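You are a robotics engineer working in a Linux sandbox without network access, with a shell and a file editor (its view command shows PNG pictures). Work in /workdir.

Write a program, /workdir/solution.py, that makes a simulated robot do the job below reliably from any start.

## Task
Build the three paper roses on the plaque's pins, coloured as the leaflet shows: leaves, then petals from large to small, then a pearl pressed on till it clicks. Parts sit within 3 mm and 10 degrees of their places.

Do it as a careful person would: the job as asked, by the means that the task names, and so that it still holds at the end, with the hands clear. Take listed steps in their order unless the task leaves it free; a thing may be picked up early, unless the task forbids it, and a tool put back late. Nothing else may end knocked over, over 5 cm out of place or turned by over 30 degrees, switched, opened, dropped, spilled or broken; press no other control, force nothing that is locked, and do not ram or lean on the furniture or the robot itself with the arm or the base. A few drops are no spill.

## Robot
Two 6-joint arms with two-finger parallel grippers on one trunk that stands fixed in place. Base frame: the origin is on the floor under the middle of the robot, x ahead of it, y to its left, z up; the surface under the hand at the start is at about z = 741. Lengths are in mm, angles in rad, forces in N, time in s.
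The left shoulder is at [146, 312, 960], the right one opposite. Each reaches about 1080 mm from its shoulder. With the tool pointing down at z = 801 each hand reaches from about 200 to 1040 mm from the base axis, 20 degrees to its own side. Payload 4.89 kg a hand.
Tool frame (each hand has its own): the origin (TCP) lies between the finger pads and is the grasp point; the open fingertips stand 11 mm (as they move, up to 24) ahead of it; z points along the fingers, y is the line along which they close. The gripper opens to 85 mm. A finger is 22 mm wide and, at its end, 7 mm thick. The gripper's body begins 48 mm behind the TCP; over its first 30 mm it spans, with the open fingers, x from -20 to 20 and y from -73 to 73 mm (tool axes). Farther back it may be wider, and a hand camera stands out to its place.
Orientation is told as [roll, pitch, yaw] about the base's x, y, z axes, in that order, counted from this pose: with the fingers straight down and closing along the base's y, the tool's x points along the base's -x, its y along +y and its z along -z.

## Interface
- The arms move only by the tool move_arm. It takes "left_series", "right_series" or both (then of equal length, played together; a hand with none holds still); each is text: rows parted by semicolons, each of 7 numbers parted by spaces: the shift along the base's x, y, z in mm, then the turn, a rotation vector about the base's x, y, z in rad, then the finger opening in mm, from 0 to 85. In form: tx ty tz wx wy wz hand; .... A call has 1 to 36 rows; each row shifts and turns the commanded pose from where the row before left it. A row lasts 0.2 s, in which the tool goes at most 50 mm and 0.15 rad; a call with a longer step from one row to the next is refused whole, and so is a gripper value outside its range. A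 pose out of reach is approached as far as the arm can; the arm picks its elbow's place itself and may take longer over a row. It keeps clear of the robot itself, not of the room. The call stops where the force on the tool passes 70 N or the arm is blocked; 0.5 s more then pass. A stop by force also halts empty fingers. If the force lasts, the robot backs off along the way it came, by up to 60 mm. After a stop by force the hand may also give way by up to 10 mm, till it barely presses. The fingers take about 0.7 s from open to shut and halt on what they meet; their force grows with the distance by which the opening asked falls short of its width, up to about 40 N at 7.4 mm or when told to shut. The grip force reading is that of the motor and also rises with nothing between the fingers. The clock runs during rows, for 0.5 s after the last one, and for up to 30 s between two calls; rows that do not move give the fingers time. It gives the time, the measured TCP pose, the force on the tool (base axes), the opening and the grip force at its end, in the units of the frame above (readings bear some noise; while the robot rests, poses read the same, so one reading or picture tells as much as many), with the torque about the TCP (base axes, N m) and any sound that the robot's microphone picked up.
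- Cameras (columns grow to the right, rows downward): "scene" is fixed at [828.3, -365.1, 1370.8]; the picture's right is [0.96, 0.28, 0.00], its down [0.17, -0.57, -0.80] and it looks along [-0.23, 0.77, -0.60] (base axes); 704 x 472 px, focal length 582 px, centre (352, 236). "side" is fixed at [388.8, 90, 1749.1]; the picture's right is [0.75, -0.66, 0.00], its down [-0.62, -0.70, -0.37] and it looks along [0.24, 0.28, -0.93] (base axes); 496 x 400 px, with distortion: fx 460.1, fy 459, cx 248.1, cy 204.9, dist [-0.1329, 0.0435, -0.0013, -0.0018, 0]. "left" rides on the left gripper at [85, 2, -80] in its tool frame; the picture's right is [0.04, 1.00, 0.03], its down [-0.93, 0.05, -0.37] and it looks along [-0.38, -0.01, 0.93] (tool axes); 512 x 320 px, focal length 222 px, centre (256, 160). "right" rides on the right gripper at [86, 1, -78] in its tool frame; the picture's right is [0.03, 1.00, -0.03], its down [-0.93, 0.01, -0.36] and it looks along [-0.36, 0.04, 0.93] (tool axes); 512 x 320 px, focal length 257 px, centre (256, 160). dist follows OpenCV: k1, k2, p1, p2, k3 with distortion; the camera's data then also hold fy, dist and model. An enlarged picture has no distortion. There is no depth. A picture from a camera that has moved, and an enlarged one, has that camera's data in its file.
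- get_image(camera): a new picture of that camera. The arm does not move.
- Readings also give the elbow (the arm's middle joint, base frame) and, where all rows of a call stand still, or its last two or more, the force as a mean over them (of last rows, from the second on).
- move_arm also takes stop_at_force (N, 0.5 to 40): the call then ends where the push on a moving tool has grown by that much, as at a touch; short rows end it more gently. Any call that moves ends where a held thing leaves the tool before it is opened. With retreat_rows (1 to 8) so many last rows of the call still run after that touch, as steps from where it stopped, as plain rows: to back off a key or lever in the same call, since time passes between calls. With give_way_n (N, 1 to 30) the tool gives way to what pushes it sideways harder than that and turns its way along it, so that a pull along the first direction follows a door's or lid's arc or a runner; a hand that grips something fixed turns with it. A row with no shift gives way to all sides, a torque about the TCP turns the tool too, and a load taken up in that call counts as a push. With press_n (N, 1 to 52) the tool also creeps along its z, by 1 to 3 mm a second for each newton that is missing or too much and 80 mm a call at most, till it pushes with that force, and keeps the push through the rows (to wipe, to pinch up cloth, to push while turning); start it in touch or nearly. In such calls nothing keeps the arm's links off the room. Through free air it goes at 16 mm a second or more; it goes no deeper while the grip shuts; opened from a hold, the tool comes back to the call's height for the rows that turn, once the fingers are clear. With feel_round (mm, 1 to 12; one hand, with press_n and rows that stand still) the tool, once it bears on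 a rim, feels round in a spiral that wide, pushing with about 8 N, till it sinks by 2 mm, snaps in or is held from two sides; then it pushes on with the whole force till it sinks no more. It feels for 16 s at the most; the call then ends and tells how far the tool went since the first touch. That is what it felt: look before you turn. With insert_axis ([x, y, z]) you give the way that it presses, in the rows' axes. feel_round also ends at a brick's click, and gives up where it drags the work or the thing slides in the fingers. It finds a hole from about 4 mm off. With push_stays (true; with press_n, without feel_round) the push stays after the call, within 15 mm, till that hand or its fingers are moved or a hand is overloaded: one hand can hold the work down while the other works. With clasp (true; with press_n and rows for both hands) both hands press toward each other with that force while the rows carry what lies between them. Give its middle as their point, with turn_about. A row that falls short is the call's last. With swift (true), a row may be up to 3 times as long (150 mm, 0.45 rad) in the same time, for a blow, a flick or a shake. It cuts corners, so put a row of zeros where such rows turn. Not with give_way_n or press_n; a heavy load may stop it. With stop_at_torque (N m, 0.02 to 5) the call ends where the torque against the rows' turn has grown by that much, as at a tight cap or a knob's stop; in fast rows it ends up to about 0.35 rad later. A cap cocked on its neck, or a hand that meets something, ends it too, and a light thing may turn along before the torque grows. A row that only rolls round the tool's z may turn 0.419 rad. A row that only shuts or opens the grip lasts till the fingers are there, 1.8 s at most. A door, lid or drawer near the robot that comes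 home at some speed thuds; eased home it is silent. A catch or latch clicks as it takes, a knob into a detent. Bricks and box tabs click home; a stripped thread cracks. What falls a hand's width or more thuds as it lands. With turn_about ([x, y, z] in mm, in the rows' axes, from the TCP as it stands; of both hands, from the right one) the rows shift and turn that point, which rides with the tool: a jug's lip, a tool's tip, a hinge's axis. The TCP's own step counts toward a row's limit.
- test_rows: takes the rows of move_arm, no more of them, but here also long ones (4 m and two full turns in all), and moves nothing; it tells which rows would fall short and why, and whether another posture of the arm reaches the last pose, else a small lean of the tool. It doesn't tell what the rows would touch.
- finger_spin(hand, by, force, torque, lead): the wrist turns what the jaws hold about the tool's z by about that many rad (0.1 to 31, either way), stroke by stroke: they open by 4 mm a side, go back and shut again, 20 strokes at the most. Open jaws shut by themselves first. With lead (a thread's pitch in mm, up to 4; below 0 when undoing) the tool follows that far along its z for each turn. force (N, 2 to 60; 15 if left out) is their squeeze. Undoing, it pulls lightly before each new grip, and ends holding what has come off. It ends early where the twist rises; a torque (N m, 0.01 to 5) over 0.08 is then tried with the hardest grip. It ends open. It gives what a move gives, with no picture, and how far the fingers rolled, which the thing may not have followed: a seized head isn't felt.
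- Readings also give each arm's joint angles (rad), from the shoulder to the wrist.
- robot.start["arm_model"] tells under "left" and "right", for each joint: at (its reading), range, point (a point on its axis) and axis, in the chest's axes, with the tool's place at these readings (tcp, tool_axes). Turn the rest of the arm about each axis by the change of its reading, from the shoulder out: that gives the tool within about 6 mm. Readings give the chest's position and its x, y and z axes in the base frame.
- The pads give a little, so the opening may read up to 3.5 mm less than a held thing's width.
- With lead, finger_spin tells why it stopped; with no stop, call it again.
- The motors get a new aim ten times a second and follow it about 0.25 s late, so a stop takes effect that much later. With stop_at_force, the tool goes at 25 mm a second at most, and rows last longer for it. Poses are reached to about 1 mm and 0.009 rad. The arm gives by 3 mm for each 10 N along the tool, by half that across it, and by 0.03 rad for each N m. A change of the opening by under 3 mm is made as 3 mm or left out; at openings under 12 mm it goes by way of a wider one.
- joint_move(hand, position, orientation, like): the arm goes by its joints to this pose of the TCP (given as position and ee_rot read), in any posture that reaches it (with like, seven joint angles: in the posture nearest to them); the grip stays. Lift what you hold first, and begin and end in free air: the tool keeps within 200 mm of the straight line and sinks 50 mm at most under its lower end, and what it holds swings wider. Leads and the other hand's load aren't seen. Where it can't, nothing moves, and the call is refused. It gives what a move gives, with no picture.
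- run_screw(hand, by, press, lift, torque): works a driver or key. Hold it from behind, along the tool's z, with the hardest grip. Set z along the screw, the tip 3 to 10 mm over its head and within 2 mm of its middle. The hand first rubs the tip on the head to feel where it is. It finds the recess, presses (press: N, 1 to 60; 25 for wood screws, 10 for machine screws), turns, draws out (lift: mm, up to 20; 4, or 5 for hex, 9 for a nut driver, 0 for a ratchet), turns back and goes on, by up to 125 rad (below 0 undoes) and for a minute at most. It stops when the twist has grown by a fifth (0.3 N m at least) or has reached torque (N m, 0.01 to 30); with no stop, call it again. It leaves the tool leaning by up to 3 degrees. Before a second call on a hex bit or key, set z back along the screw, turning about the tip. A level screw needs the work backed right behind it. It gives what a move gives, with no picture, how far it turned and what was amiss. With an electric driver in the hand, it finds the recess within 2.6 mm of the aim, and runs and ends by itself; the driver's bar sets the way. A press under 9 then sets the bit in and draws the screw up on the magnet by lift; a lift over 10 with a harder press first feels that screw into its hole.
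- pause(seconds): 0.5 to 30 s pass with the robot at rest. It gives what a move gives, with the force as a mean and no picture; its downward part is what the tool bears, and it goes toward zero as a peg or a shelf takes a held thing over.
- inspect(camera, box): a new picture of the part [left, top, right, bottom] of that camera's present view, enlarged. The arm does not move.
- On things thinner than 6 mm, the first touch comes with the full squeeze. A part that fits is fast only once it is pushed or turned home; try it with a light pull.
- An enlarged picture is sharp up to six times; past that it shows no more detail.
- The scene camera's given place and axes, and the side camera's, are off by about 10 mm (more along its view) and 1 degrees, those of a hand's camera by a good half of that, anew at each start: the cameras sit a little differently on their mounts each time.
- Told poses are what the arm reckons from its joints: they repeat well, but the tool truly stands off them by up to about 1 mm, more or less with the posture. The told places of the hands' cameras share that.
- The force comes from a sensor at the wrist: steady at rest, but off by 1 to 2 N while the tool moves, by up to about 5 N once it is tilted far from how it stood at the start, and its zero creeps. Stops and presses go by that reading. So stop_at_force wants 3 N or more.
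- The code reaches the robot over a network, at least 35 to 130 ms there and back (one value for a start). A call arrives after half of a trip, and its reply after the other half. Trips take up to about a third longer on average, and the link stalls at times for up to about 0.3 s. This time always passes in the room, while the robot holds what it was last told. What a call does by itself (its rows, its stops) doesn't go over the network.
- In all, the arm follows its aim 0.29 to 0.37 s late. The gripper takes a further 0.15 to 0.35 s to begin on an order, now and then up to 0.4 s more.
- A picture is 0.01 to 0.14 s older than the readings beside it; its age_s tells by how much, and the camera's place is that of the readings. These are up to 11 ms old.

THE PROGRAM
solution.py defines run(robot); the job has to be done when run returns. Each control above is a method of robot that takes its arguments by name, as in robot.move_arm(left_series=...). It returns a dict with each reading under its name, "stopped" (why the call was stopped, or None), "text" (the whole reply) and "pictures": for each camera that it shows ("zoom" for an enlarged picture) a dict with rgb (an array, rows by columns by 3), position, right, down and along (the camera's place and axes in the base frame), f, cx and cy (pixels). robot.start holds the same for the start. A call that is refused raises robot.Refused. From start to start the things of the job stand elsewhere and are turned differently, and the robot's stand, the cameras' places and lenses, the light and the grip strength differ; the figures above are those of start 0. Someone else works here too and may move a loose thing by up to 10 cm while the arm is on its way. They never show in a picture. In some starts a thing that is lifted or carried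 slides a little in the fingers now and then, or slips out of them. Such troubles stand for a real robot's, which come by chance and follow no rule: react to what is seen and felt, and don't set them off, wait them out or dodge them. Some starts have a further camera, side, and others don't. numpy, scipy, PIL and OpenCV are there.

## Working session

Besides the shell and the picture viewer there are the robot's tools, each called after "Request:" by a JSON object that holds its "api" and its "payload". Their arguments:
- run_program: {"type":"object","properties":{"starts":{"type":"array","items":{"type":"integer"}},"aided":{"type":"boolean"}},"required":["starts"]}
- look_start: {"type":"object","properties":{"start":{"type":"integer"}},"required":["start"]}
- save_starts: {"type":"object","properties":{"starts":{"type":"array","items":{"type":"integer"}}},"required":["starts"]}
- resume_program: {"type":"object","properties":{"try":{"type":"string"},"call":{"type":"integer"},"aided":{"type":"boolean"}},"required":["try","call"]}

Start 0 reads:
time: 0.0
left_position: [323.2, 458.0, 1067.3]
left_ee_rot: [0.0, 0.0, 0.0]
left_wrist_force: [0.0, 0.0, 0.0]
left_moment: [0.0, 0.0, 0.0]
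left_opening: 85.3
left_gripper_force: 0.1
left_joint angles: [-0.67, -0.663, 0.0, 2.197, 1.532, 1.571, -0.67]
left_elbow: [-140.9, 251.9, 1294.9]
right_position: [559.8, 5.9, 1074.3]
right_ee_rot: [0.0, 0.002, 0.0]
right_wrist_force: [0.0, 0.0, 0.0]
right_moment: [0.0, 0.0, 0.0]
right_opening: 85.3
right_gripper_force: 0.0
right_joint angles: [0.501, 0.368, 0.0, 1.304, 1.672, 1.571, 0.501]
right_elbow: [191.0, -340.0, 1355.9]
chest position: [-0.1, -0.1, 960.1]
chest axes: [[1.0, 0.0, 0.0], [0.0, 1.0, 0.0], [0.0, 0.0, 1.0]]
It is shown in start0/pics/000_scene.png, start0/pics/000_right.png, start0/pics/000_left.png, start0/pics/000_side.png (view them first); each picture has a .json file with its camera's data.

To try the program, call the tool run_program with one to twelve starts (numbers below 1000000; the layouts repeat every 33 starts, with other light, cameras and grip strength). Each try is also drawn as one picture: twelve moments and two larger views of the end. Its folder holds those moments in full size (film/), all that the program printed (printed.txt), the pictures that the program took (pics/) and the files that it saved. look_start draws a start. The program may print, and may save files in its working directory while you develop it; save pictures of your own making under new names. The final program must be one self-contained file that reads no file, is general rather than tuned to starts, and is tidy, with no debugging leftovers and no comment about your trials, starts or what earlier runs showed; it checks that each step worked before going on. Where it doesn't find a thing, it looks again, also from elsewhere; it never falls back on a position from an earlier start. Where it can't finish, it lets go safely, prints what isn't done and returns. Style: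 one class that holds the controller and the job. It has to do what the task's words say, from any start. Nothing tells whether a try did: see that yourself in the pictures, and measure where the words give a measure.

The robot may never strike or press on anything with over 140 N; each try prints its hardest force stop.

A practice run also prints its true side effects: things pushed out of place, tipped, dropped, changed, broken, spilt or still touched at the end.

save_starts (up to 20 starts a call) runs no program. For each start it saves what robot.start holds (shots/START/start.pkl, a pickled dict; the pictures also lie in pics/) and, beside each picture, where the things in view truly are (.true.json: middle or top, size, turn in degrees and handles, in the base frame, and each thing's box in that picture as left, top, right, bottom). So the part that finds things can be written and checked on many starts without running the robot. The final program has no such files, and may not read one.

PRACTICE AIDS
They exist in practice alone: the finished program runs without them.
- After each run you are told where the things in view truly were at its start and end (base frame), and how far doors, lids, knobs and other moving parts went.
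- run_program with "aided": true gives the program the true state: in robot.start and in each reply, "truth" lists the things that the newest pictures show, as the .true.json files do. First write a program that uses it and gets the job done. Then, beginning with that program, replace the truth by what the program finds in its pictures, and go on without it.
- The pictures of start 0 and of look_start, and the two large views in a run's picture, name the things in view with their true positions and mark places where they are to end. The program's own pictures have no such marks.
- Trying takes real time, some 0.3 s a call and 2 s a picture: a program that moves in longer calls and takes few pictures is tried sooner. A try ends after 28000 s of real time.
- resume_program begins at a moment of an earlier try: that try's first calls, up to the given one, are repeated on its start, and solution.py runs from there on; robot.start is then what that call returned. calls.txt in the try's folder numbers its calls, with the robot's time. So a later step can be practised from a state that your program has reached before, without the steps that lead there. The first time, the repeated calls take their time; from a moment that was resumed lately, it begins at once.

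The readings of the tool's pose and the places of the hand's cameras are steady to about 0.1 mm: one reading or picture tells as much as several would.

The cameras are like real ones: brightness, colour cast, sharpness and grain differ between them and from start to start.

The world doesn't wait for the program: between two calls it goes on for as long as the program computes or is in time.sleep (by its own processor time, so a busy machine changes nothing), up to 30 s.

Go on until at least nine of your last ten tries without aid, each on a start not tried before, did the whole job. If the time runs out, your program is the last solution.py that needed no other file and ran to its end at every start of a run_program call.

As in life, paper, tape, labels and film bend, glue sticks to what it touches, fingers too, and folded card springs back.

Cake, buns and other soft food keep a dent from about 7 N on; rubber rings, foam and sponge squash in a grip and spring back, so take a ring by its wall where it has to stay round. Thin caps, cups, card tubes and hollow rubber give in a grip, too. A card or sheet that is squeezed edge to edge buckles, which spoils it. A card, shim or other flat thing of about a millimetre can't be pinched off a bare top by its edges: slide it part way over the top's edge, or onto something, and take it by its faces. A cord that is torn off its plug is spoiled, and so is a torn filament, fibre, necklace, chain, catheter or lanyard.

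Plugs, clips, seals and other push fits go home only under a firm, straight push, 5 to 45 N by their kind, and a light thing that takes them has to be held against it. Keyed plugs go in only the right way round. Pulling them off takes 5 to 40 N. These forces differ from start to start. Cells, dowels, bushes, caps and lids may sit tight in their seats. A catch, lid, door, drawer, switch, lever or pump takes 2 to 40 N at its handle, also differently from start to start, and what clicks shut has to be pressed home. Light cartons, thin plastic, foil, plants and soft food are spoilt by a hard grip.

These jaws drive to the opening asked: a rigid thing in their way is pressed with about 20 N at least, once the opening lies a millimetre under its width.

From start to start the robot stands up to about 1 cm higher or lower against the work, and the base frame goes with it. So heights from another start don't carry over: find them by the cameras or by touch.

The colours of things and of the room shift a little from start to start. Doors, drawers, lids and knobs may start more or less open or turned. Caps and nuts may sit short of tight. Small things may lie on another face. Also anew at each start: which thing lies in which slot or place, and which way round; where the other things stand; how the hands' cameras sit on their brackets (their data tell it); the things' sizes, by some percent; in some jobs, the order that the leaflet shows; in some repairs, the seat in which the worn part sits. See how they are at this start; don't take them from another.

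```bash
cd /workdir; ls -laR . | head -50; cat start0/pics/*.json; nproc; python3 -c "import cv2,scipy,numpy;print(cv2.__version__,scipy.__version__,numpy.__version__)"
```

```text
.:
total 16
drwxr-xr-x  4 agent agent 4096 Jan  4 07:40 .
drwxr-xr-x 22 root  root  4096 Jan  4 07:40 ..
drwxr-xr-x  2 agent agent 4096 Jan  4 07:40 pics
drwxr-xr-x  3 agent agent 4096 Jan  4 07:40 start0

./pics:
total 8
drwxr-xr-x 2 agent agent 4096 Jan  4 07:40 .
drwxr-xr-x 4 agent agent 4096 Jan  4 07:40 ..

./start0:
total 12
drwxr-xr-x 3 agent agent 4096 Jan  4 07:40 .
drwxr-xr-x 4 agent agent 4096 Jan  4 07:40 ..
drwxr-xr-x 2 agent agent 4096 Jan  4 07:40 pics

./start0/pics:
total 1260
drwxr-xr-x 2 agent agent   4096 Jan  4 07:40 .
drwxr-xr-x 3 agent agent   4096 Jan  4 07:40 ..
-rw-r--r-- 1 agent agent    197 Jan  1  1970 000_left.json
-rw-r--r-- 1 agent agent 214638 Jan  1  1970 000_left.png
-rw-r--r-- 1 agent agent    193 Jan  1  1970 000_right.json
-rw-r--r-- 1 agent agent 219952 Jan  1  1970 000_right.png
-rw-r--r-- 1 agent agent    194 Jan  1  1970 000_scene.json
-rw-r--r-- 1 agent agent 495399 Jan  1  1970 000_scene.png
-rw-r--r-- 1 agent agent    273 Jan  1  1970 000_side.json
-rw-r--r-- 1 agent agent 329877 Jan  1  1970 000_side.png
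{"position": [238.8, 458.6, 1146.9], "right": [-0.0448, 0.9985, -0.0304], "down": [0.9256, 0.053, 0.3749], "along": [0.3759, -0.0113, -0.9266], "f": 222.4, "cx": 256.0, "cy": 160.0, "age_s": 0.127}{"position": [474.6, 7.1, 1153.5], "right": [-0.0264, 0.9991, 0.0328], "down": [0.9318, 0.0126, 0.3629], "along": [0.3622, 0.0402, -0.9312], "f": 256.8, "cx": 256.0, "cy": 160.0, "age_s": 0.13}{"position": [828.3, -365.1, 1370.8], "right": [0.9596, 0.2815, 0.0], "down": [0.1679, -0.5724, -0.8026], "along": [-0.2259, 0.7702, -0.5965], "f": 582.0, "cx": 352.0, "cy": 236.0, "age_s": 0.1}{"position": [388.8, 90.0, 1749.1], "right": [0.75, -0.6614, 0.0], "down": [-0.6151, -0.6975, -0.3677], "along": [0.2432, 0.2758, -0.9299], "f": 460.1, "cx": 248.1, "cy": 204.9, "fy": 459.0, "dist": [-0.1329, 0.0435, -0.0013, -0.0018, 0], "model": "radial", "age_s": 0.128}2
4.12.0 1.16.1 2.3.5
```

View /workdir/start0/pics/000_scene.png

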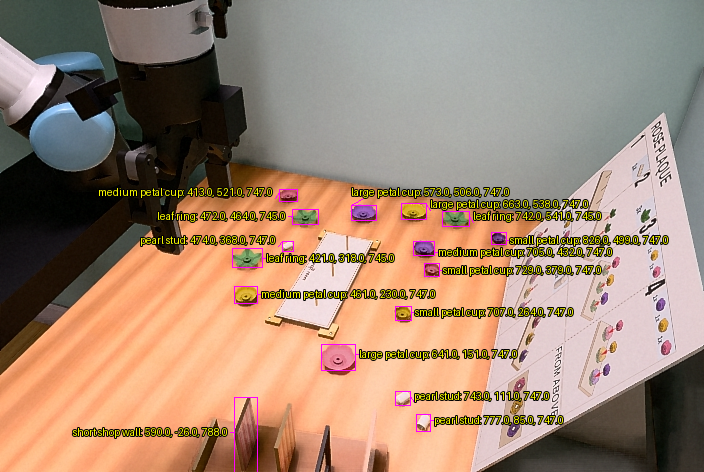

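View /workdir/start0/pics/000_right.png

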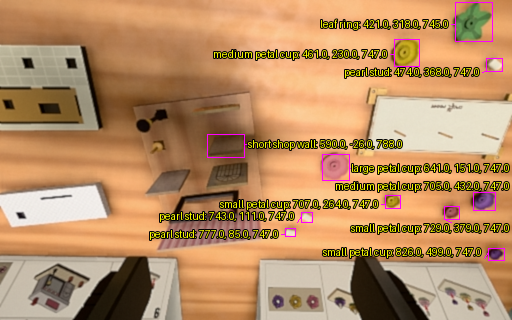

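View /workdir/start0/pics/000_left.png

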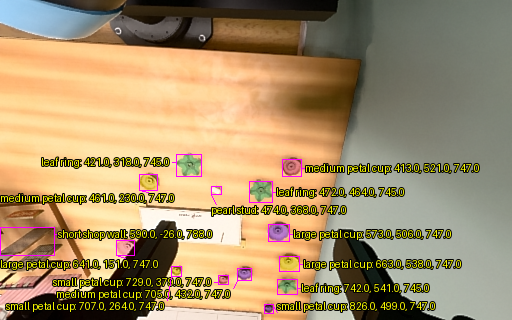

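View /workdir/start0/pics/000_side.png

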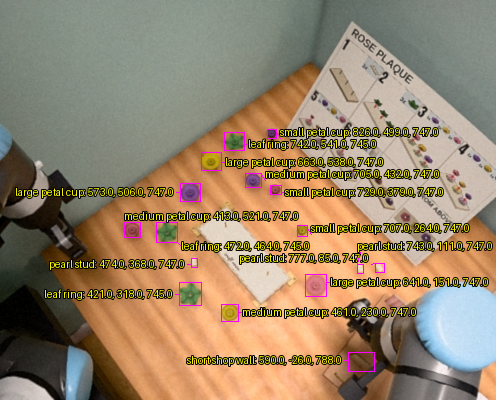

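Request:
{"api": "save_starts", "payload": {"starts": [0,1,2,3,4,5,6,7,8,9,10,11,12,13,14,15,16,17,18,19]}}

```text
shots/0: start.pkl, pics/000_scene.true.json, pics/000_right.true.json, pics/000_left.true.json, pics/000_side.true.json
shots/1: start.pkl, pics/000_scene.true.json, pics/000_right.true.json, pics/000_left.true.json, pics/000_side.true.json
shots/2: start.pkl, pics/000_scene.true.json, pics/000_right.true.json, pics/000_left.true.json, pics/000_side.true.json
shots/3: start.pkl, pics/000_scene.true.json, pics/000_right.true.json, pics/000_left.true.json, pics/000_side.true.json
shots/4: start.pkl, pics/000_scene.true.json, pics/000_right.true.json, pics/000_left.true.json, pics/000_side.true.json
shots/5: start.pkl, pics/000_scene.true.json, pics/000_right.true.json, pics/000_left.true.json, pics/000_side.true.json
shots/6: start.pkl, pics/000_scene.true.json, pics/000_right.true.json, pics/000_left.true.json, pics/000_side.true.json
shots/7: start.pkl, pics/000_scene.true.json, pics/000_right.true.json, pics/000_left.true.json, pics/000_side.true.json
shots/8: start.pkl, pics/000_scene.true.json, pics/000_right.true.json, pics/000_left.true.json, pics/000_side.true.json
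shots/9: start.pkl, pics/000_scene.true.json, pics/000_right.true.json, pics/000_left.true.json, pics/000_side.true.json
shots/10: start.pkl, pics/000_scene.true.json, pics/000_right.true.json, pics/000_left.true.json, pics/000_side.true.json
shots/11: start.pkl, pics/000_scene.true.json, pics/000_right.true.json, pics/000_left.true.json, pics/000_side.true.json
shots/12: start.pkl, pics/000_scene.true.json, pics/000_right.true.json, pics/000_left.true.json, pics/000_side.true.json
shots/13: start.pkl, pics/000_scene.true.json, pics/000_right.true.json, pics/000_left.true.json, pics/000_side.true.json
shots/14: start.pkl, pics/000_scene.true.json, pics/000_right.true.json, pics/000_left.true.json, pics/000_side.true.json
shots/15: start.pkl, pics/000_scene.true.json, pics/000_right.true.json, pics/000_left.true.json, pics/000_side.true.json
shots/16: start.pkl, pics/000_scene.true.json, pics/000_right.true.json, pics/000_left.true.json, pics/000_side.true.json
shots/17: start.pkl, pics/000_scene.true.json, pics/000_right.true.json, pics/000_left.true.json, pics/000_side.true.json
shots/18: start.pkl, pics/000_scene.true.json, pics/000_right.true.json, pics/000_left.true.json, pics/000_side.true.json
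shots/19: start.pkl, pics/000_scene.true.json, pics/000_right.true.json, pics/000_left.true.json, pics/000_side.true.json
```

Request:
{"api": "look_start", "payload": {"start": 1}}

```text
time: 0.0
left_position: [555.9, 385.4, 1083.6]
left_ee_rot: [0.0, 0.0, 0.0]
left_wrist_force: [0.0, 0.0, 0.0]
left_moment: [0.0, 0.0, 0.0]
left_opening: 85.3
left_gripper_force: 0.1
left_joint angles: [-0.202, -0.021, 0.0, 1.742, 1.723, 1.571, -0.202]
left_elbow: [53.0, 411.0, 1385.2]
right_position: [578.8, -168.1, 1005.5]
right_ee_rot: [0.002, 0.004, -0.002]
right_wrist_force: [0.0, 0.0, 0.0]
right_moment: [0.0, 0.0, 0.0]
right_opening: 85.3
right_gripper_force: 0.1
right_joint angles: [0.216, 0.216, 0.0, 1.686, 1.899, 1.569, 0.218]
right_elbow: [147.1, -394.1, 1375.0]
chest position: [0.1, -0.0, 960.0]
chest axes: [[1.0, -0.0001, 0.0], [0.0001, 1.0, 0.0], [0.0, 0.0, 1.0]]
pictures: runs/002_start1/pics/000_scene.png, runs/002_start1/pics/000_right.png, runs/002_start1/pics/000_left.png, runs/002_start1/pics/000_side.png
```

```bash
cd /workdir; cat shots/0/pics/000_scene.true.json; echo; echo; cat shots/0/pics/000_left.true.json | head -c 1500; python3 -c "
import pickle
d=pickle.load(open('shots/0/start.pkl','rb'))
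for k,v in d.items():
    if k!='pictures': print(k, repr(v))
for k,v in d['pictures'].items(): print(k,{a:(b if a!='rgb' else b.shape) for a,b in v.items()})
"
```

```text
{"time_s": 0.0, "things": [{"name": "leaf ring", "centre": [742.0, 541.0, 745.0], "size": [54.0, 52.0, 9.0], "yaw": -4.0, "tilt": 0, "foot_top_z": [741.0, 750.0], "box": [442, 211, 469, 226]}, {"name": "leaf ring", "centre": [421.0, 318.0, 745.0], "size": [54.0, 52.0, 9.0], "yaw": 115.0, "tilt": 0, "foot_top_z": [741.0, 750.0], "box": [232, 248, 262, 267]}, {"name": "leaf ring", "centre": [472.0, 464.0, 745.0], "size": [54.0, 52.0, 9.0], "yaw": -81.0, "tilt": 0, "foot_top_z": [741.0, 750.0], "box": [292, 209, 318, 224]}, {"name": "large petal cup", "centre": [641.0, 151.0, 747.0], "size": [50.0, 47.0, 12.0], "yaw": 131.0, "tilt": 0, "foot_top_z": [741.0, 753.0], "box": [321, 344, 355, 370]}, {"name": "large petal cup", "centre": [663.0, 538.0, 747.0], "size": [50.0, 47.0, 12.0], "yaw": -162.0, "tilt": 0, "foot_top_z": [741.0, 753.0], "box": [401, 203, 426, 219]}, {"name": "large petal cup", "centre": [573.0, 506.0, 747.0], "size": [50.0, 47.0, 12.0], "yaw": 75.0, "tilt": 0, "foot_top_z": [741.0, 753.0], "box": [351, 205, 376, 220]}, {"name": "medium petal cup", "centre": [413.0, 521.0, 747.0], "size": [38.0, 36.0, 13.0], "yaw": -20.0, "tilt": 0, "foot_top_z": [741.0, 753.0], "box": [279, 189, 297, 201]}, {"name": "medium petal cup", "centre": [461.0, 230.0, 747.0], "size": [38.0, 36.0, 13.0], "yaw": -3.0, "tilt": 0, "foot_top_z": [741.0, 753.0], "box": [234, 286, 257, 303]}, {"name": "medium petal cup", "centre": [705.0, 432.0, 747.0], "size": [38.0, 36.0, 13.0], "yaw": -75.0, "tilt": 0, "foot_top_z": [741.0, 753.0], "box": [413, 241, 434, 255]}, {"name": "small petal cup", "centre": [729.0, 379.0, 747.0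], "size": [27.0, 25.0, 13.0], "yaw": -115.0, "tilt": 0, "foot_top_z": [741.0, 754.0], "box": [424, 263, 439, 276]}, {"name": "small petal cup", "centre": [707.0, 264.0, 747.0], "size": [27.0, 25.0, 13.0], "yaw": -88.0, "tilt": 0, "foot_top_z": [741.0, 754.0], "box": [395, 306, 411, 320]}, {"name": "small petal cup", "centre": [826.0, 499.0, 747.0], "size": [27.0, 25.0, 13.0], "yaw": 107.0, "tilt": 0, "foot_top_z": [741.0, 754.0], "box": [491, 232, 506, 244]}, {"name": "pearl stud", "centre": [777.0, 85.0, 747.0], "size": [13.0, 13.0, 18.0], "yaw": -103.0, "tilt": 88, "foot_top_z": [740.0, 753.0], "box": [416, 414, 430, 431]}, {"name": "pearl stud", "centre": [743.0, 111.0, 747.0], "size": [13.0, 13.0, 18.0], "yaw": 57.0, "tilt": 88, "foot_top_z": [740.0, 753.0], "box": [395, 391, 410, 405]}, {"name": "pearl stud", "centre": [474.0, 368.0, 747.0], "size": [13.0, 13.0, 18.0], "yaw": 61.0, "tilt": 88, "foot_top_z": [740.0, 753.0], "box": [282, 241, 293, 251]}, {"name": "short shop wall", "centre": [590.0, -26.0, 788.0], "size": [47.0, 4.0, 84.0], "yaw": -82.0, "tilt": 0, "foot_top_z": [747.0, 830.0], "box": [234, 397, 257, 472]}]}

{"time_s": 0.0, "things": [{"name": "leaf ring", "centre": [742.0, 541.0, 745.0], "size": [54.0, 52.0, 9.0], "yaw": -4.0, "tilt": 0, "foot_top_z": [741.0, 750.0], "box": [277, 279, 297, 294]}, {"name": "leaf ring", "centre": [421.0, 318.0, 745.0], "size": [54.0, 52.0, 9.0], "yaw": 115.0, "tilt": 0, "foot_top_z": [741.0, 750.0], "box": [176, 154, 201, 176]}, {"name": "leaf ring", "centre": [472.0, 464.0, 745.0], "size": [54.0, 52.0, 9.0], "yaw": -81.0, "tilt": 0, "foot_top_z": [741.0, 750.0], "box": [249, 181, 272, 202]}, {"name": "large petal cup", "centre": [641.0, 151.0, 747.0], "size": [50.0, 47.0, 12.0], "yaw": 131.0, "tilt": 0, "foot_top_z":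 [741.0, 753.0], "box": [116, 240, 134, 255]}, {"name": "large petal cup", "centre": [663.0, 538.0, 747.0], "size": [50.0, 47.0, 12.0], "yaw": -162.0, "tilt": 0, "foot_top_z": [741.0, 753.0], "box": [279, 256, 299, 271]}, {"name": "large petal cup", "centre": [573.0, 506.0, 747.0], "size": [50.0, 47.0, 12.0], "yaw": 75.0, "tilt": 0, "foot_top_z": [741.0, 753.0], "box": [268, 224, 289, 241]}, {"name": "medium petal cup", "centre": [413.0, 521.0, 747.0], "size": [38.0, 36.0, 13.0], "yaw": -20.0, "tilt": 0, "foot_top_z": [741.0, 753.0], "box": [282, 159, 301, 176]}, {"name": "medium petal cup", "centre": [461.0, 230.0, 747.0], "size": [38.0, 36.0, 13.0], "yaw": -3.0, "tilt": 0, "foot_top_z": [741.0, 753.0], "box": [139, 174, 157, 190]}, {"name": "medium petal cup", "centre": [705.0, 432.0, 747.0], "size": [38.0, 36.0, 13.0], "yaw": -75.0stopped None
text 'time: 0.0\nleft_position: [323.2, 458.0, 1067.3]\nleft_ee_rot: [0.0, 0.0, 0.0]\nleft_wrist_force: [0.0, 0.0, 0.0]\nleft_moment: [0.0, 0.0, 0.0]\nleft_opening: 85.3\nleft_gripper_force: 0.1\nleft_joint angles: [-0.67, -0.663, 0.0, 2.197, 1.532, 1.571, -0.67]\nleft_elbow: [-140.9, 251.9, 1294.9]\nright_position: [559.8, 5.9, 1074.3]\nright_ee_rot: [0.0, 0.002, 0.0]\nright_wrist_force: [0.0, 0.0, 0.0]\nright_moment: [0.0, 0.0, 0.0]\nright_opening: 85.3\nright_gripper_force: 0.0\nright_joint angles: [0.501, 0.368, 0.0, 1.304, 1.672, 1.571, 0.501]\nright_elbow: [191.0, -340.0, 1355.9]\nchest position: [-0.1, -0.1, 960.1]\nchest axes: [[1.0, 0.0, 0.0], [0.0, 1.0, 0.0], [0.0, 0.0, 1.0]]'
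time 0.0
left_position [323.2, 458.0, 1067.3]
left_ee_rot [0.0, 0.0, 0.0]
left_wrist_force [0.0, 0.0, 0.0]
left_moment [0.0, 0.0, 0.0]
left_opening 85.3
left_gripper_force 0.1
left_joint angles [-0.67, -0.663, 0.0, 2.197, 1.532, 1.571, -0.67]
left_elbow [-140.9, 251.9, 1294.9]
right_position [559.8, 5.9, 1074.3]
right_ee_rot [0.0, 0.002, 0.0]
right_wrist_force [0.0, 0.0, 0.0]
right_moment [0.0, 0.0, 0.0]
right_opening 85.3
right_gripper_force 0.0
right_joint angles [0.501, 0.368, 0.0, 1.304, 1.672, 1.571, 0.501]
right_elbow [191.0, -340.0, 1355.9]
chest position [-0.1, -0.1, 960.1]
chest axes [[1.0, 0.0, 0.0], [0.0, 1.0, 0.0], [0.0, 0.0, 1.0]]
arm_model {'left': {'at': [-0.6709, -0.6634, 0.0, 2.19667, 1.5324, 1.5708, -0.67003], 'range': [[-2.96706, 2.96706], [-1.65806, 1.95477], [0.0, 0.0], [0.03491, 2.86234], [-1.15192, 4.76475], [-2.96706, 2.96706], [-3.05433, 3.05433]], 'point': [[60.0, 420.0, 0.0], [145.8, 311.9, 0.0], [145.8, 311.9, 0.0], [-140.6, 251.8, 334.9], [166.2, 495.4, 349.6], [245.2, 395.9, 349.6], [323.4, 458.0, 249.5]], 'axis': [[0.0, 0.0, -1.0], [-0.6217, 0.7833, 0.0], [0.0, 0.0, 0.0], [-0.6217, 0.7833, 0.0], [0.6217, -0.7833, 0.0], [0.7833, 0.6217, -0.0009], [0.0007, 0.0006, 1.0]], 'slides': [False, False, False, False, False, False, False], 'tcp': [323.3, 457.9, 107.4], 'tool_axes': [[-1.0, -0.0008, 0.0007], [-0.0008, 1.0, -0.0006], [-0.0007, -0.0006, -1.0]]}, 'right': {'at': [0.50004, 0.36896, 0.0, 1.30428, 1.6722, 1.57045, 0.50021], 'range': [[-2.96706, 2.96706], [-1.65806, 1.95477], [0.0, 0.0], [0.03491, 2.86234], [-1.15192, 4.76475], [-2.96706, 2.96706], [-3.05433, 3.05433]], 'point': [[60.0, -420.0, 0.0], [-6.2, -298.9, 0.0], [-6.2, -298.9, 0.0], [191.1, -340.4, 396.4], [533.3, -153.4, 356.3], [472.4, -41.9, 356.3], [560.1, 6.0, 256.2]], 'axis': [[0.0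, 0.0, 1.0], [-0.4795, 0.8775, 0.0], [0.0, 0.0, 0.0], [-0.4795, 0.8775, 0.0], [0.4795, -0.8775, 0.0], [-0.8775, -0.4795, 0.001], [-0.001, -0.0002, -1.0]], 'slides': [False, False, False, False, False, False, False], 'tcp': [559.9, 6.0, 114.2], 'tool_axes': [[-1.0, 0.0002, 0.001], [0.0002, 1.0, -0.0002], [-0.001, -0.0002, -1.0]]}}
scene {'position': array([ 828.3, -365.1, 1370.8]), 'right': array([0.9596, 0.2815, 0.    ]), 'down': array([ 0.1679, -0.5724, -0.8026]), 'along': array([-0.2259,  0.7702, -0.5965]), 'f': 582.0, 'cx': 352.0, 'cy': 236.0, 'age_s': 0.1, 'rgb': (472, 704, 3)}
right {'position': array([ 474.6,    7.1, 1153.5]), 'right': array([-0.0264,  0.9991,  0.0328]), 'down': array([0.9318, 0.0126, 0.3629]), 'along': array([ 0.3622,  0.0402, -0.9312]), 'f': 256.8, 'cx': 256.0, 'cy': 160.0, 'age_s': 0.13, 'rgb': (320, 512, 3)}
left {'position': array([ 238.8,  458.6, 1146.9]), 'right': array([-0.0448,  0.9985, -0.0304]), 'down': array([0.9256, 0.053 , 0.3749]), 'along': array([ 0.3759, -0.0113, -0.9266]), 'f': 222.4, 'cx': 256.0, 'cy': 160.0, 'age_s': 0.127, 'rgb': (320, 512, 3)}
side {'position': array([ 388.8,   90. , 1749.1]), 'right': array([ 0.75  , -0.6614,  0.    ]), 'down': array([-0.6151, -0.6975, -0.3677]), 'along': array([ 0.2432,  0.2758, -0.9299]), 'f': 460.1, 'cx': 248.1, 'cy': 204.9, 'fy': 459.0, 'dist': array([-0.1329,  0.0435, -0.0013, -0.0018,  0.    ]), 'model': 'radial', 'age_s': 0.128, 'rgb': (400, 496, 3)}
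```

View /workdir/runs/002_start1/pics/000_scene.png

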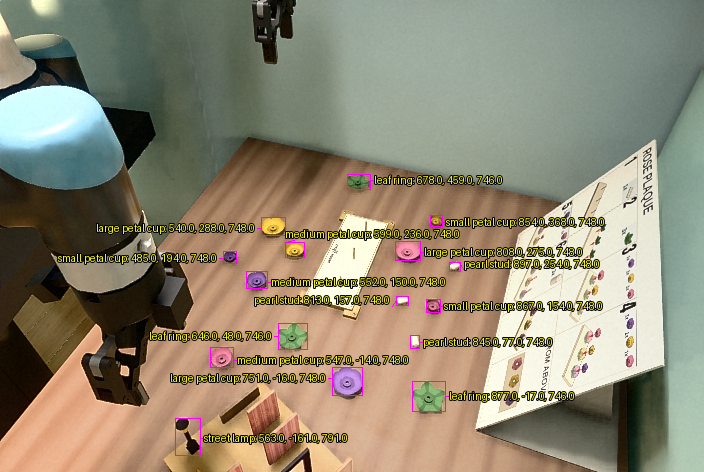

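View /workdir/runs/002_start1/pics/000_left.png

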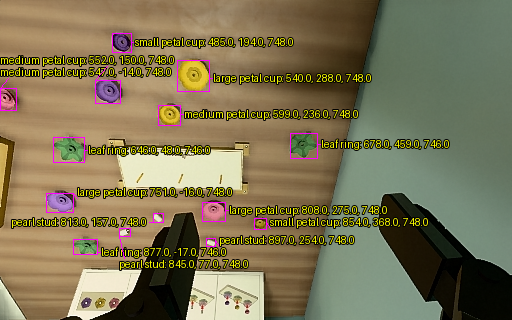

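Request:
{"api": "save_starts", "payload": {"starts": [20,21,22,23,24,25,26,27,28,29,30,31,32,33,34,35,36,37,38,39]}}

```text
shots/20: start.pkl, pics/000_scene.true.json, pics/000_right.true.json, pics/000_left.true.json, pics/000_side.true.json
shots/21: start.pkl, pics/000_scene.true.json, pics/000_right.true.json, pics/000_left.true.json, pics/000_side.true.json
shots/22: start.pkl, pics/000_scene.true.json, pics/000_right.true.json, pics/000_left.true.json, pics/000_side.true.json
shots/23: start.pkl, pics/000_scene.true.json, pics/000_right.true.json, pics/000_left.true.json, pics/000_side.true.json
shots/24: start.pkl, pics/000_scene.true.json, pics/000_right.true.json, pics/000_left.true.json, pics/000_side.true.json
shots/25: start.pkl, pics/000_scene.true.json, pics/000_right.true.json, pics/000_left.true.json, pics/000_side.true.json
shots/26: start.pkl, pics/000_scene.true.json, pics/000_right.true.json, pics/000_left.true.json, pics/000_side.true.json
shots/27: start.pkl, pics/000_scene.true.json, pics/000_right.true.json, pics/000_left.true.json, pics/000_side.true.json
shots/28: start.pkl, pics/000_scene.true.json, pics/000_right.true.json, pics/000_left.true.json, pics/000_side.true.json
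shots/29: start.pkl, pics/000_scene.true.json, pics/000_right.true.json, pics/000_left.true.json, pics/000_side.true.json
shots/30: start.pkl, pics/000_scene.true.json, pics/000_right.true.json, pics/000_left.true.json, pics/000_side.true.json
shots/31: start.pkl, pics/000_scene.true.json, pics/000_right.true.json, pics/000_left.true.json, pics/000_side.true.json
shots/32: start.pkl, pics/000_scene.true.json, pics/000_right.true.json, pics/000_left.true.json, pics/000_side.true.json
shots/33: start.pkl, pics/000_scene.true.json, pics/000_right.true.json, pics/000_left.true.json, pics/000_side.true.json
shots/34: start.pkl, pics/000_scene.true.json, pics/000_right.true.json, pics/000_left.true.json, pics/000_side.true.json
shots/35: start.pkl, pics/000_scene.true.json, pics/000_right.true.json, pics/000_left.true.json, pics/000_side.true.json
shots/36: start.pkl, pics/000_scene.true.json, pics/000_right.true.json, pics/000_left.true.json, pics/000_side.true.json
shots/37: start.pkl, pics/000_scene.true.json, pics/000_right.true.json, pics/000_left.true.json, pics/000_side.true.json
shots/38: start.pkl, pics/000_scene.true.json, pics/000_right.true.json, pics/000_left.true.json, pics/000_side.true.json
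shots/39: start.pkl, pics/000_scene.true.json, pics/000_right.true.json, pics/000_left.true.json, pics/000_side.true.json
```

```bash
cd /workdir; mkdir -p dev; cat > dev/stats.py <<'E'
import json,glob,pickle,numpy as np,os
def truth(s):
    T={}
    for f in glob.glob(f'/workdir/shots/{s}/pics/*.true.json'):
        for t in json.load(open(f))['things']:
            T[(t['name'],tuple(t.get('centre',t.get('top',[]))))]=t
    return list(T.values())
if __name__=='__main__':
  for s in range(40):
    if not os.path.exists(f'shots/{s}'): continue
    T=truth(s); d=pickle.load(open(f'shots/{s}/start.pkl','rb'))
    P=[t for t in T if any(k in t['name'] for k in('leaf','petal','pearl'))]
    C=np.array([t['centre'] for t in P])
    print(s,len(P),list(d['pictures']),C.min(0),C.max(0),d['left_position'],d['right_position'])
    print('    ',sorted({(t['name'][:5],tuple(t['size'])) for t in P}),[(t['tilt'],t['yaw']) for t in P if 'pearl' in t['name'] or t['tilt']>1], [(t['name'],t['centre']) for t in T if t not in P])
E
python3 dev/stats.py
```

```text
0 15 ['scene', 'right', 'left', 'side'] [413.  85. 745.] [826. 541. 747.] [323.2, 458.0, 1067.3] [559.8, 5.9, 1074.3]
     [('large', (50.0, 47.0, 12.0)), ('leaf ', (54.0, 52.0, 9.0)), ('mediu', (38.0, 36.0, 13.0)), ('pearl', (13.0, 13.0, 18.0)), ('small', (27.0, 25.0, 13.0))] [(88, -103.0), (88, 57.0), (88, 61.0)] [('short shop wall', [590.0, -26.0, 788.0])]
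1 15 ['scene', 'right', 'left', 'side'] [485. -17. 746.] [897. 459. 748.] [555.9, 385.4, 1083.6] [578.8, -168.1, 1005.5]
     [('large', (50.0, 47.0, 12.0)), ('leaf ', (54.0, 52.0, 9.0)), ('mediu', (38.0, 36.0, 12.0)), ('pearl', (13.0, 13.0, 18.0)), ('small', (27.0, 25.0, 13.0))] [(88, 28.0), (88, 48.0), (88, 105.0)] [('street lamp', [563.0, -161.0, 791.0])]
2 15 ['scene', 'right', 'left', 'side'] [454.  42. 754.] [909. 589. 755.] [541.3, 468.7, 989.1] [613.3, -55.6, 999.2]
     [('large', (50.0, 48.0, 12.0)), ('leaf ', (55.0, 53.0, 9.0)), ('mediu', (39.0, 37.0, 13.0)), ('pearl', (13.0, 13.0, 18.0)), ('small', (27.0, 26.0, 13.0))] [(88, 22.0), (88, -29.0), (88, -53.0)] [('short shop wall', [720.0, -53.0, 791.0])]
3 15 ['scene', 'right', 'left', 'side'] [359.  34. 739.] [791. 549. 741.] [351.2, 436.9, 1057.0] [469.0, 70.8, 1050.6]
     [('large', (52.0, 49.0, 12.0)), ('leaf ', (56.0, 54.0, 10.0)), ('mediu', (40.0, 38.0, 13.0)), ('pearl', (13.0, 13.0, 19.0)), ('small', (28.0, 26.0, 13.0))] [(88, 158.0), (88, 147.0), (88, 18.0)] [('short shop wall', [610.0, -55.0, 776.0])]
4 15 ['scene', 'right', 'left', 'side'] [593.  70. 737.] [976. 544. 739.] [465.0, 480.6, 1011.4] [559.7, 31.6, 1047.7]
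     [('large', (48.0, 46.0, 12.0)), ('leaf ', (53.0, 50.0, 9.0)), ('mediu', (37.0, 35.0, 12.0)), ('pearl', (12.0, 12.0, 18.0)), ('small', (26.0, 25.0, 13.0))] [(88, -88.0), (88, -84.0), (88, 103.0)] [('street lamp', [623.0, -47.0, 781.0])]
5 15 ['scene', 'right', 'left', 'side'] [578. -84. 741.] [909. 376. 743.] [475.6, 296.2, 1047.3] [640.8, -87.9, 1008.5]
     [('large', (49.0, 47.0, 12.0)), ('leaf ', (54.0, 51.0, 9.0)), ('mediu', (38.0, 36.0, 12.0)), ('pearl', (13.0, 13.0, 18.0)), ('small', (27.0, 25.0, 13.0))] [(88, -60.0), (88, 132.0), (88, 74.0)] [('short shop wall', [736.0, -201.0, 779.0])]
6 15 ['scene', 'right', 'left', 'side'] [484.   9. 754.] [968. 529. 756.] [435.1, 353.8, 1010.2] [559.7, -35.4, 1036.6]
     [('large', (51.0, 48.0, 12.0)), ('leaf ', (56.0, 53.0, 9.0)), ('mediu', (39.0, 37.0, 13.0)), ('pearl', (13.0, 13.0, 19.0)), ('small', (27.0, 26.0, 13.0))] [(88, -60.0), (88, -21.0), (88, 18.0)] [('street lamp', [624.0, -105.0, 799.0])]
7 15 ['scene', 'right', 'left', 'side'] [596. 123. 744.] [956. 656. 746.] [590.0, 530.5, 988.4] [607.8, -29.7, 999.2]
     [('large', (49.0, 47.0, 12.0)), ('leaf ', (54.0, 51.0, 9.0)), ('mediu', (38.0, 36.0, 12.0)), ('pearl', (13.0, 13.0, 18.0)), ('small', (27.0, 25.0, 13.0))] [(88, 90.0), (87, -6.0), (88, 165.0)] [('short shop wall', [745.0, 35.0, 783.0])]
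8 15 ['scene', 'right', 'left', 'side'] [454.  57. 740.] [908. 545. 742.] [492.6, 425.6, 1061.4] [559.9, 16.9, 1029.3]
     [('large', (50.0, 48.0, 12.0)), ('leaf ', (55.0, 52.0, 9.0)), ('mediu', (38.0, 37.0, 13.0)), ('pearl', (13.0, 13.0, 18.0)), ('small', (27.0, 26.0, 13.0))] [(88, 105.0), (88, 26.0), (87, -43.0)] [('short shop wall', [738.0, -86.0, 781.0])]
9 15 ['scene', 'right', 'left', 'side'] [606. -40. 750.] [946. 464. 752.] [520.4, 383.6, 1064.5] [602.2, -167.9, 1063.5]
     [('large', (52.0, 49.0, 13.0)), ('leaf ', (57.0, 54.0, 10.0)), ('mediu', (40.0, 38.0, 13.0)), ('pearl', (13.0, 13.0, 19.0)), ('small', (28.0, 27.0, 14.0))] [(88, -2.0), (88, 96.0), (88, -23.0)] [('street lamp', [641.0, -211.0, 791.0])]
10 15 ['scene', 'right', 'left', 'side'] [476.  12. 743.] [1054.  428.  745.] [458.4, 322.5, 998.2] [651.6, -79.4, 1011.7]
     [('large', (50.0, 48.0, 12.0)), ('leaf ', (55.0, 52.0, 9.0)), ('mediu', (38.0, 37.0, 13.0)), ('pearl', (13.0, 13.0, 18.0)), ('small', (27.0, 26.0, 13.0))] [(88, 106.0), (88, 145.0), (88, 123.0)] [('street lamp', [675.0, -121.0, 787.0])]
11 15 ['scene', 'right', 'left', 'side'] [445. 162. 736.] [853. 688. 738.] [349.8, 522.0, 1021.0] [560.1, -4.5, 1034.8]
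     [('large', (50.0, 47.0, 12.0)), ('leaf ', (54.0, 52.0, 9.0)), ('mediu', (38.0, 36.0, 13.0)), ('pearl', (13.0, 13.0, 18.0)), ('small', (27.0, 25.0, 13.0))] [(88, 100.0), (88, -2.0), (88, -80.0)] [('street lamp', [615.0, 0.0, 782.0])]
12 15 ['scene', 'right', 'left', 'side'] [485. -30. 742.] [910. 489. 744.] [391.2, 515.3, 1066.9] [559.8, 16.2, 1018.4]
     [('large', (50.0, 48.0, 12.0)), ('leaf ', (55.0, 52.0, 9.0)), ('mediu', (39.0, 37.0, 13.0)), ('pearl', (13.0, 13.0, 18.0)), ('small', (27.0, 26.0, 13.0))] [(88, -140.0), (88, 12.0), (88, 47.0)] [('short shop wall', [642.0, -92.0, 782.0])]
13 15 ['scene', 'right', 'left', 'side'] [511. 118. 740.] [939. 613. 741.] [413.1, 555.6, 987.3] [560.4, -10.7, 1053.8]
     [('large', (48.0, 46.0, 12.0)), ('leaf ', (53.0, 50.0, 9.0)), ('mediu', (37.0, 35.0, 12.0)), ('pearl', (12.0, 12.0, 18.0)), ('small', (26.0, 25.0, 13.0))] [(88, 49.0), (88, -48.0), (88, 73.0)] [('street lamp', [689.0, -61.0, 785.0])]
14 15 ['scene', 'right', 'left', 'side'] [417.  92. 742.] [904. 535. 744.] [421.3, 439.1, 989.4] [553.3, 85.0, 975.5]
     [('large', (49.0, 46.0, 12.0)), ('leaf ', (53.0, 51.0, 9.0)), ('mediu', (37.0, 36.0, 12.0)), ('pearl', (12.0, 12.0, 18.0)), ('small', (26.0, 25.0, 13.0))] [(88, 172.0), (88, -61.0), (88, -75.0)] [('short shop wall', [648.0, -37.0, 779.0])]
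15 15 ['scene', 'right', 'left', 'side'] [549.  54. 753.] [966. 502. 755.] [438.7, 410.7, 1041.5] [551.8, -102.1, 1081.5]
     [('large', (50.0, 47.0, 12.0)), ('leaf ', (54.0, 52.0, 9.0)), ('mediu', (38.0, 36.0, 12.0)), ('pearl', (13.0, 13.0, 18.0)), ('small', (27.0, 25.0, 13.0))] [(88, 8.0), (88, 26.0), (88, 70.0)] [('short shop wall', [714.0, -62.0, 796.0])]
16 15 ['scene', 'right', 'left', 'side'] [ 597. -142.  735.] [1024.  339.  737.] [475.4, 297.6, 1039.7] [617.2, -192.5, 1034.8]
     [('large', (50.0, 47.0, 12.0)), ('leaf ', (54.0, 52.0, 9.0)), ('mediu', (38.0, 36.0, 13.0)), ('pearl', (13.0, 13.0, 18.0)), ('small', (27.0, 25.0, 13.0))] [(88, 161.0), (88, -120.0), (88, 151.0)] [('street lamp', [633.0, -203.0, 782.0])]
17 15 ['scene', 'right', 'left', 'side'] [ 519. -161.  735.] [937. 430. 737.] [486.1, 343.9, 1044.6] [645.7, -145.5, 987.0]
     [('large', (49.0, 47.0, 12.0)), ('leaf ', (54.0, 51.0, 9.0)), ('mediu', (38.0, 36.0, 12.0)), ('pearl', (13.0, 13.0, 18.0)), ('small', (27.0, 25.0, 13.0))] [(88, 12.0), (88, -85.0), (88, 54.0)] [('short shop wall', [650.0, -177.0, 778.0])]
18 15 ['scene', 'right', 'left', 'side'] [476. 250. 739.] [926. 704. 741.] [444.1, 543.2, 981.9] [558.1, 54.2, 1047.6]
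     [('large', (48.0, 46.0, 12.0)), ('leaf ', (53.0, 51.0, 9.0)), ('mediu', (37.0, 35.0, 12.0)), ('pearl', (12.0, 12.0, 18.0)), ('small', (26.0, 25.0, 13.0))] [(88, -167.0), (88, -61.0), (88, -11.0)] [('street lamp', [737.0, 14.0, 782.0])]
19 15 ['scene', 'right', 'left', 'side'] [ 568. -119.  740.] [1042.  359.  742.] [453.4, 329.7, 1028.0] [558.7, -41.7, 974.2]
     [('large', (50.0, 48.0, 12.0)), ('leaf ', (55.0, 52.0, 9.0)), ('mediu', (38.0, 37.0, 13.0)), ('pearl', (13.0, 13.0, 18.0)), ('small', (27.0, 26.0, 13.0))] [(88, 128.0), (88, -115.0), (87, -15.0)] [('shop sign', [733.0, -198.0, 757.0])]
20 15 ['scene', 'right', 'left', 'side'] [ 509. -149.  736.] [1038.  392.  738.] [516.8, 330.9, 975.3] [640.8, -86.7, 984.4]
     [('large', (51.0, 48.0, 12.0)), ('leaf ', (56.0, 53.0, 9.0)), ('mediu', (39.0, 37.0, 13.0)), ('pearl', (13.0, 13.0, 19.0)), ('small', (27.0, 26.0, 13.0))] [(88, -18.0), (88, 58.0), (88, 64.0)] [('short shop wall', [682.0, -178.0, 777.0])]
21 15 ['scene', 'right', 'left', 'side'] [438. -14. 744.] [901. 442. 746.] [457.3, 397.4, 999.4] [599.9, -113.8, 1019.1]
     [('large', (51.0, 48.0, 12.0)), ('leaf ', (55.0, 53.0, 9.0)), ('mediu', (39.0, 37.0, 13.0)), ('pearl', (13.0, 13.0, 18.0)), ('small', (27.0, 26.0, 13.0))] [(88, 134.0), (87, -27.0), (88, 76.0)] [('short shop wall', [684.0, -103.0, 785.0])]
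22 15 ['scene', 'right', 'left', 'side'] [364. 190. 742.] [816. 610. 744.] [423.8, 516.5, 1009.7] [467.2, 80.7, 1060.8]
     [('large', (52.0, 49.0, 13.0)), ('leaf ', (57.0, 54.0, 10.0)), ('mediu', (40.0, 38.0, 13.0)), ('pearl', (13.0, 13.0, 19.0)), ('small', (28.0, 26.0, 13.0))] [(88, -93.0), (88, 93.0), (88, 96.0)] [('street lamp', [586.0, 62.0, 786.0])]
23 15 ['scene', 'right', 'left', 'side'] [551. -38. 736.] [965. 436. 738.] [539.7, 370.7, 1077.7] [549.2, -109.0, 971.0]
     [('large', (49.0, 46.0, 12.0)), ('leaf ', (53.0, 51.0, 9.0)), ('mediu', (38.0, 36.0, 12.0)), ('pearl', (12.0, 12.0, 18.0)), ('small', (26.0, 25.0, 13.0))] [(88, -70.0), (88, 167.0), (88, -177.0)] [('street lamp', [659.0, -169.0, 782.0])]
24 15 ['scene', 'right', 'left', 'side'] [390. 165. 736.] [829. 724. 738.] [400.4, 517.0, 1001.0] [468.0, 75.2, 1033.5]
     [('large', (52.0, 49.0, 12.0)), ('leaf ', (56.0, 54.0, 10.0)), ('mediu', (40.0, 38.0, 13.0)), ('pearl', (13.0, 13.0, 19.0)), ('small', (28.0, 26.0, 13.0))] [(88, 15.0), (88, -126.0), (88, 32.0)] [('street lamp', [644.0, 14.0, 781.0])]
25 15 ['scene', 'right', 'left', 'side'] [504.  95. 751.] [895. 657. 753.] [422.0, 440.2, 1086.0] [560.2, 0.4, 1007.6]
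     [('large', (51.0, 48.0, 12.0)), ('leaf ', (56.0, 53.0, 9.0)), ('mediu', (39.0, 37.0, 13.0)), ('pearl', (13.0, 13.0, 19.0)), ('small', (27.0, 26.0, 13.0))] [(88, -54.0), (88, 2.0), (88, -165.0)] [('street lamp', [735.0, 87.0, 792.0])]
26 15 ['scene', 'right', 'left', 'side'] [457. -17. 743.] [932. 485. 745.] [417.2, 374.4, 1005.7] [559.1, 29.5, 1007.9]
     [('large', (51.0, 49.0, 12.0)), ('leaf ', (56.0, 53.0, 9.0)), ('mediu', (39.0, 37.0, 13.0)), ('pearl', (13.0, 13.0, 19.0)), ('small', (28.0, 26.0, 13.0))] [(88, -117.0), (88, -91.0), (88, -109.0)] [('short shop wall', [647.0, -100.0, 781.0])]
27 15 ['scene', 'right', 'left', 'side'] [566.   6. 751.] [988. 445. 753.] [453.8, 329.2, 1074.0] [569.5, -167.2, 1055.9]
     [('large', (51.0, 48.0, 12.0)), ('leaf ', (55.0, 53.0, 9.0)), ('mediu', (39.0, 37.0, 13.0)), ('pearl', (13.0, 13.0, 18.0)), ('small', (27.0, 26.0, 13.0))] [(88, 116.0), (88, 62.0), (87, -33.0)] [('street lamp', [600.0, -202.0, 792.0])]
28 15 ['scene', 'right', 'left', 'side'] [572. -39. 752.] [1018.  469.  754.] [436.8, 430.0, 1032.0] [560.3, 8.9, 1001.3]
     [('large', (48.0, 46.0, 12.0)), ('leaf ', (53.0, 50.0, 9.0)), ('mediu', (37.0, 35.0, 12.0)), ('pearl', (12.0, 12.0, 18.0)), ('small', (26.0, 25.0, 13.0))] [(88, -132.0), (88, -150.0), (88, -124.0)] [('shop sign', [715.0, -117.0, 768.0])]
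29 15 ['scene', 'right', 'left', 'side'] [610.  37. 745.] [1007.  554.  747.] [411.0, 499.7, 1046.1] [560.3, 9.7, 1049.5]
     [('large', (49.0, 47.0, 12.0)), ('leaf ', (54.0, 51.0, 9.0)), ('mediu', (38.0, 36.0, 12.0)), ('pearl', (12.0, 12.0, 18.0)), ('small', (26.0, 25.0, 13.0))] [(88, 81.0), (87, -26.0), (88, -134.0)] [('street lamp', [606.0, -91.0, 790.0])]
30 15 ['scene', 'right', 'left', 'side'] [636. -14. 735.] [1009.  429.  737.] [433.7, 356.5, 1032.4] [541.9, -143.5, 982.7]
     [('large', (48.0, 46.0, 12.0)), ('leaf ', (53.0, 51.0, 9.0)), ('mediu', (37.0, 35.0, 12.0)), ('pearl', (12.0, 12.0, 18.0)), ('small', (26.0, 25.0, 13.0))] [(88, 45.0), (88, -149.0), (88, -89.0)] [('street lamp', [623.0, -207.0, 779.0])]
31 15 ['scene', 'right', 'left', 'side'] [453. 119. 744.] [912. 587. 746.] [309.4, 467.6, 1036.3] [559.7, 9.5, 985.2]
     [('large', (49.0, 47.0, 12.0)), ('leaf ', (54.0, 51.0, 9.0)), ('mediu', (38.0, 36.0, 12.0)), ('pearl', (12.0, 12.0, 18.0)), ('small', (26.0, 25.0, 13.0))] [(88, 110.0), (88, 34.0), (88, -144.0)] [('short shop wall', [688.0, 12.0, 783.0])]
32 15 ['scene', 'right', 'left', 'side'] [330. 107. 743.] [858. 612. 745.] [417.6, 445.5, 1058.0] [467.4, 78.5, 1044.0]
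     [('large', (52.0, 49.0, 13.0)), ('leaf ', (57.0, 54.0, 10.0)), ('mediu', (40.0, 38.0, 13.0)), ('pearl', (13.0, 13.0, 19.0)), ('small', (28.0, 26.0, 14.0))] [(88, 50.0), (88, 161.0), (88, 179.0)] [('shop sign', [651.0, -1.0, 761.0])]
33 15 ['scene', 'right', 'left', 'side'] [413.  85. 745.] [826. 542. 747.] [331.3, 452.3, 994.6] [559.8, 16.9, 1003.8]
     [('large', (50.0, 47.0, 12.0)), ('leaf ', (54.0, 52.0, 9.0)), ('mediu', (38.0, 36.0, 13.0)), ('pearl', (13.0, 13.0, 18.0)), ('small', (27.0, 25.0, 13.0))] [(88, -103.0), (88, 57.0), (88, 61.0)] [('short shop wall', [590.0, -26.0, 788.0])]
34 15 ['scene', 'right', 'left', 'side'] [485. -17. 746.] [897. 459. 748.] [524.3, 287.5, 985.6] [554.9, -77.0, 1082.2]
     [('large', (50.0, 47.0, 12.0)), ('leaf ', (54.0, 52.0, 9.0)), ('mediu', (38.0, 36.0, 12.0)), ('pearl', (13.0, 13.0, 18.0)), ('small', (27.0, 25.0, 13.0))] [(88, 28.0), (88, 48.0), (88, 105.0)] [('door plaque', [704.0, 234.0, 763.0])]
35 15 ['scene', 'right', 'left', 'side'] [454.  42. 754.] [909. 589. 755.] [489.3, 383.1, 999.6] [558.5, -48.1, 985.7]
     [('large', (50.0, 48.0, 12.0)), ('leaf ', (55.0, 53.0, 9.0)), ('mediu', (39.0, 37.0, 13.0)), ('pearl', (13.0, 13.0, 18.0)), ('small', (27.0, 26.0, 13.0))] [(88, 22.0), (88, -29.0), (88, -53.0)] [('street lamp', [674.0, -137.0, 794.0])]
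36 15 ['scene', 'right', 'left', 'side'] [359.  34. 739.] [791. 549. 741.] [323.6, 457.4, 1039.5] [473.0, 37.9, 1008.3]
     [('large', (52.0, 49.0, 12.0)), ('leaf ', (56.0, 54.0, 10.0)), ('mediu', (40.0, 38.0, 13.0)), ('pearl', (13.0, 13.0, 19.0)), ('small', (28.0, 26.0, 13.0))] [(88, 158.0), (88, 147.0), (88, 18.0)] [('short shop wall', [610.0, -55.0, 776.0])]
37 15 ['scene', 'right', 'left', 'side'] [593.  70. 737.] [976. 544. 739.] [433.6, 480.2, 1015.1] [558.6, 46.0, 987.4]
     [('large', (48.0, 46.0, 12.0)), ('leaf ', (53.0, 50.0, 9.0)), ('mediu', (37.0, 35.0, 12.0)), ('pearl', (12.0, 12.0, 18.0)), ('small', (26.0, 25.0, 13.0))] [(88, -88.0), (88, -84.0), (88, 103.0)] [('street lamp', [623.0, -47.0, 781.0])]
38 15 ['scene', 'right', 'left', 'side'] [578. -84. 741.] [909. 376. 743.] [487.3, 276.8, 973.6] [546.9, -122.7, 1001.5]
     [('large', (49.0, 47.0, 12.0)), ('leaf ', (54.0, 51.0, 9.0)), ('mediu', (38.0, 36.0, 12.0)), ('pearl', (13.0, 13.0, 18.0)), ('small', (27.0, 25.0, 13.0))] [(88, -60.0), (88, 132.0), (88, 74.0)] [('street lamp', [649.0, -238.0, 781.0])]
39 15 ['scene', 'right', 'left', 'side'] [484.   9. 754.] [968. 529. 756.] [500.4, 428.0, 997.7] [554.5, -81.2, 1029.9]
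     [('large', (51.0, 48.0, 12.0)), ('leaf ', (56.0, 53.0, 9.0)), ('mediu', (39.0, 37.0, 13.0)), ('pearl', (13.0, 13.0, 19.0)), ('small', (27.0, 26.0, 13.0))] [(88, -60.0), (88, -21.0), (88, 18.0)] [('street lamp', [624.0, -105.0, 799.0])]
```

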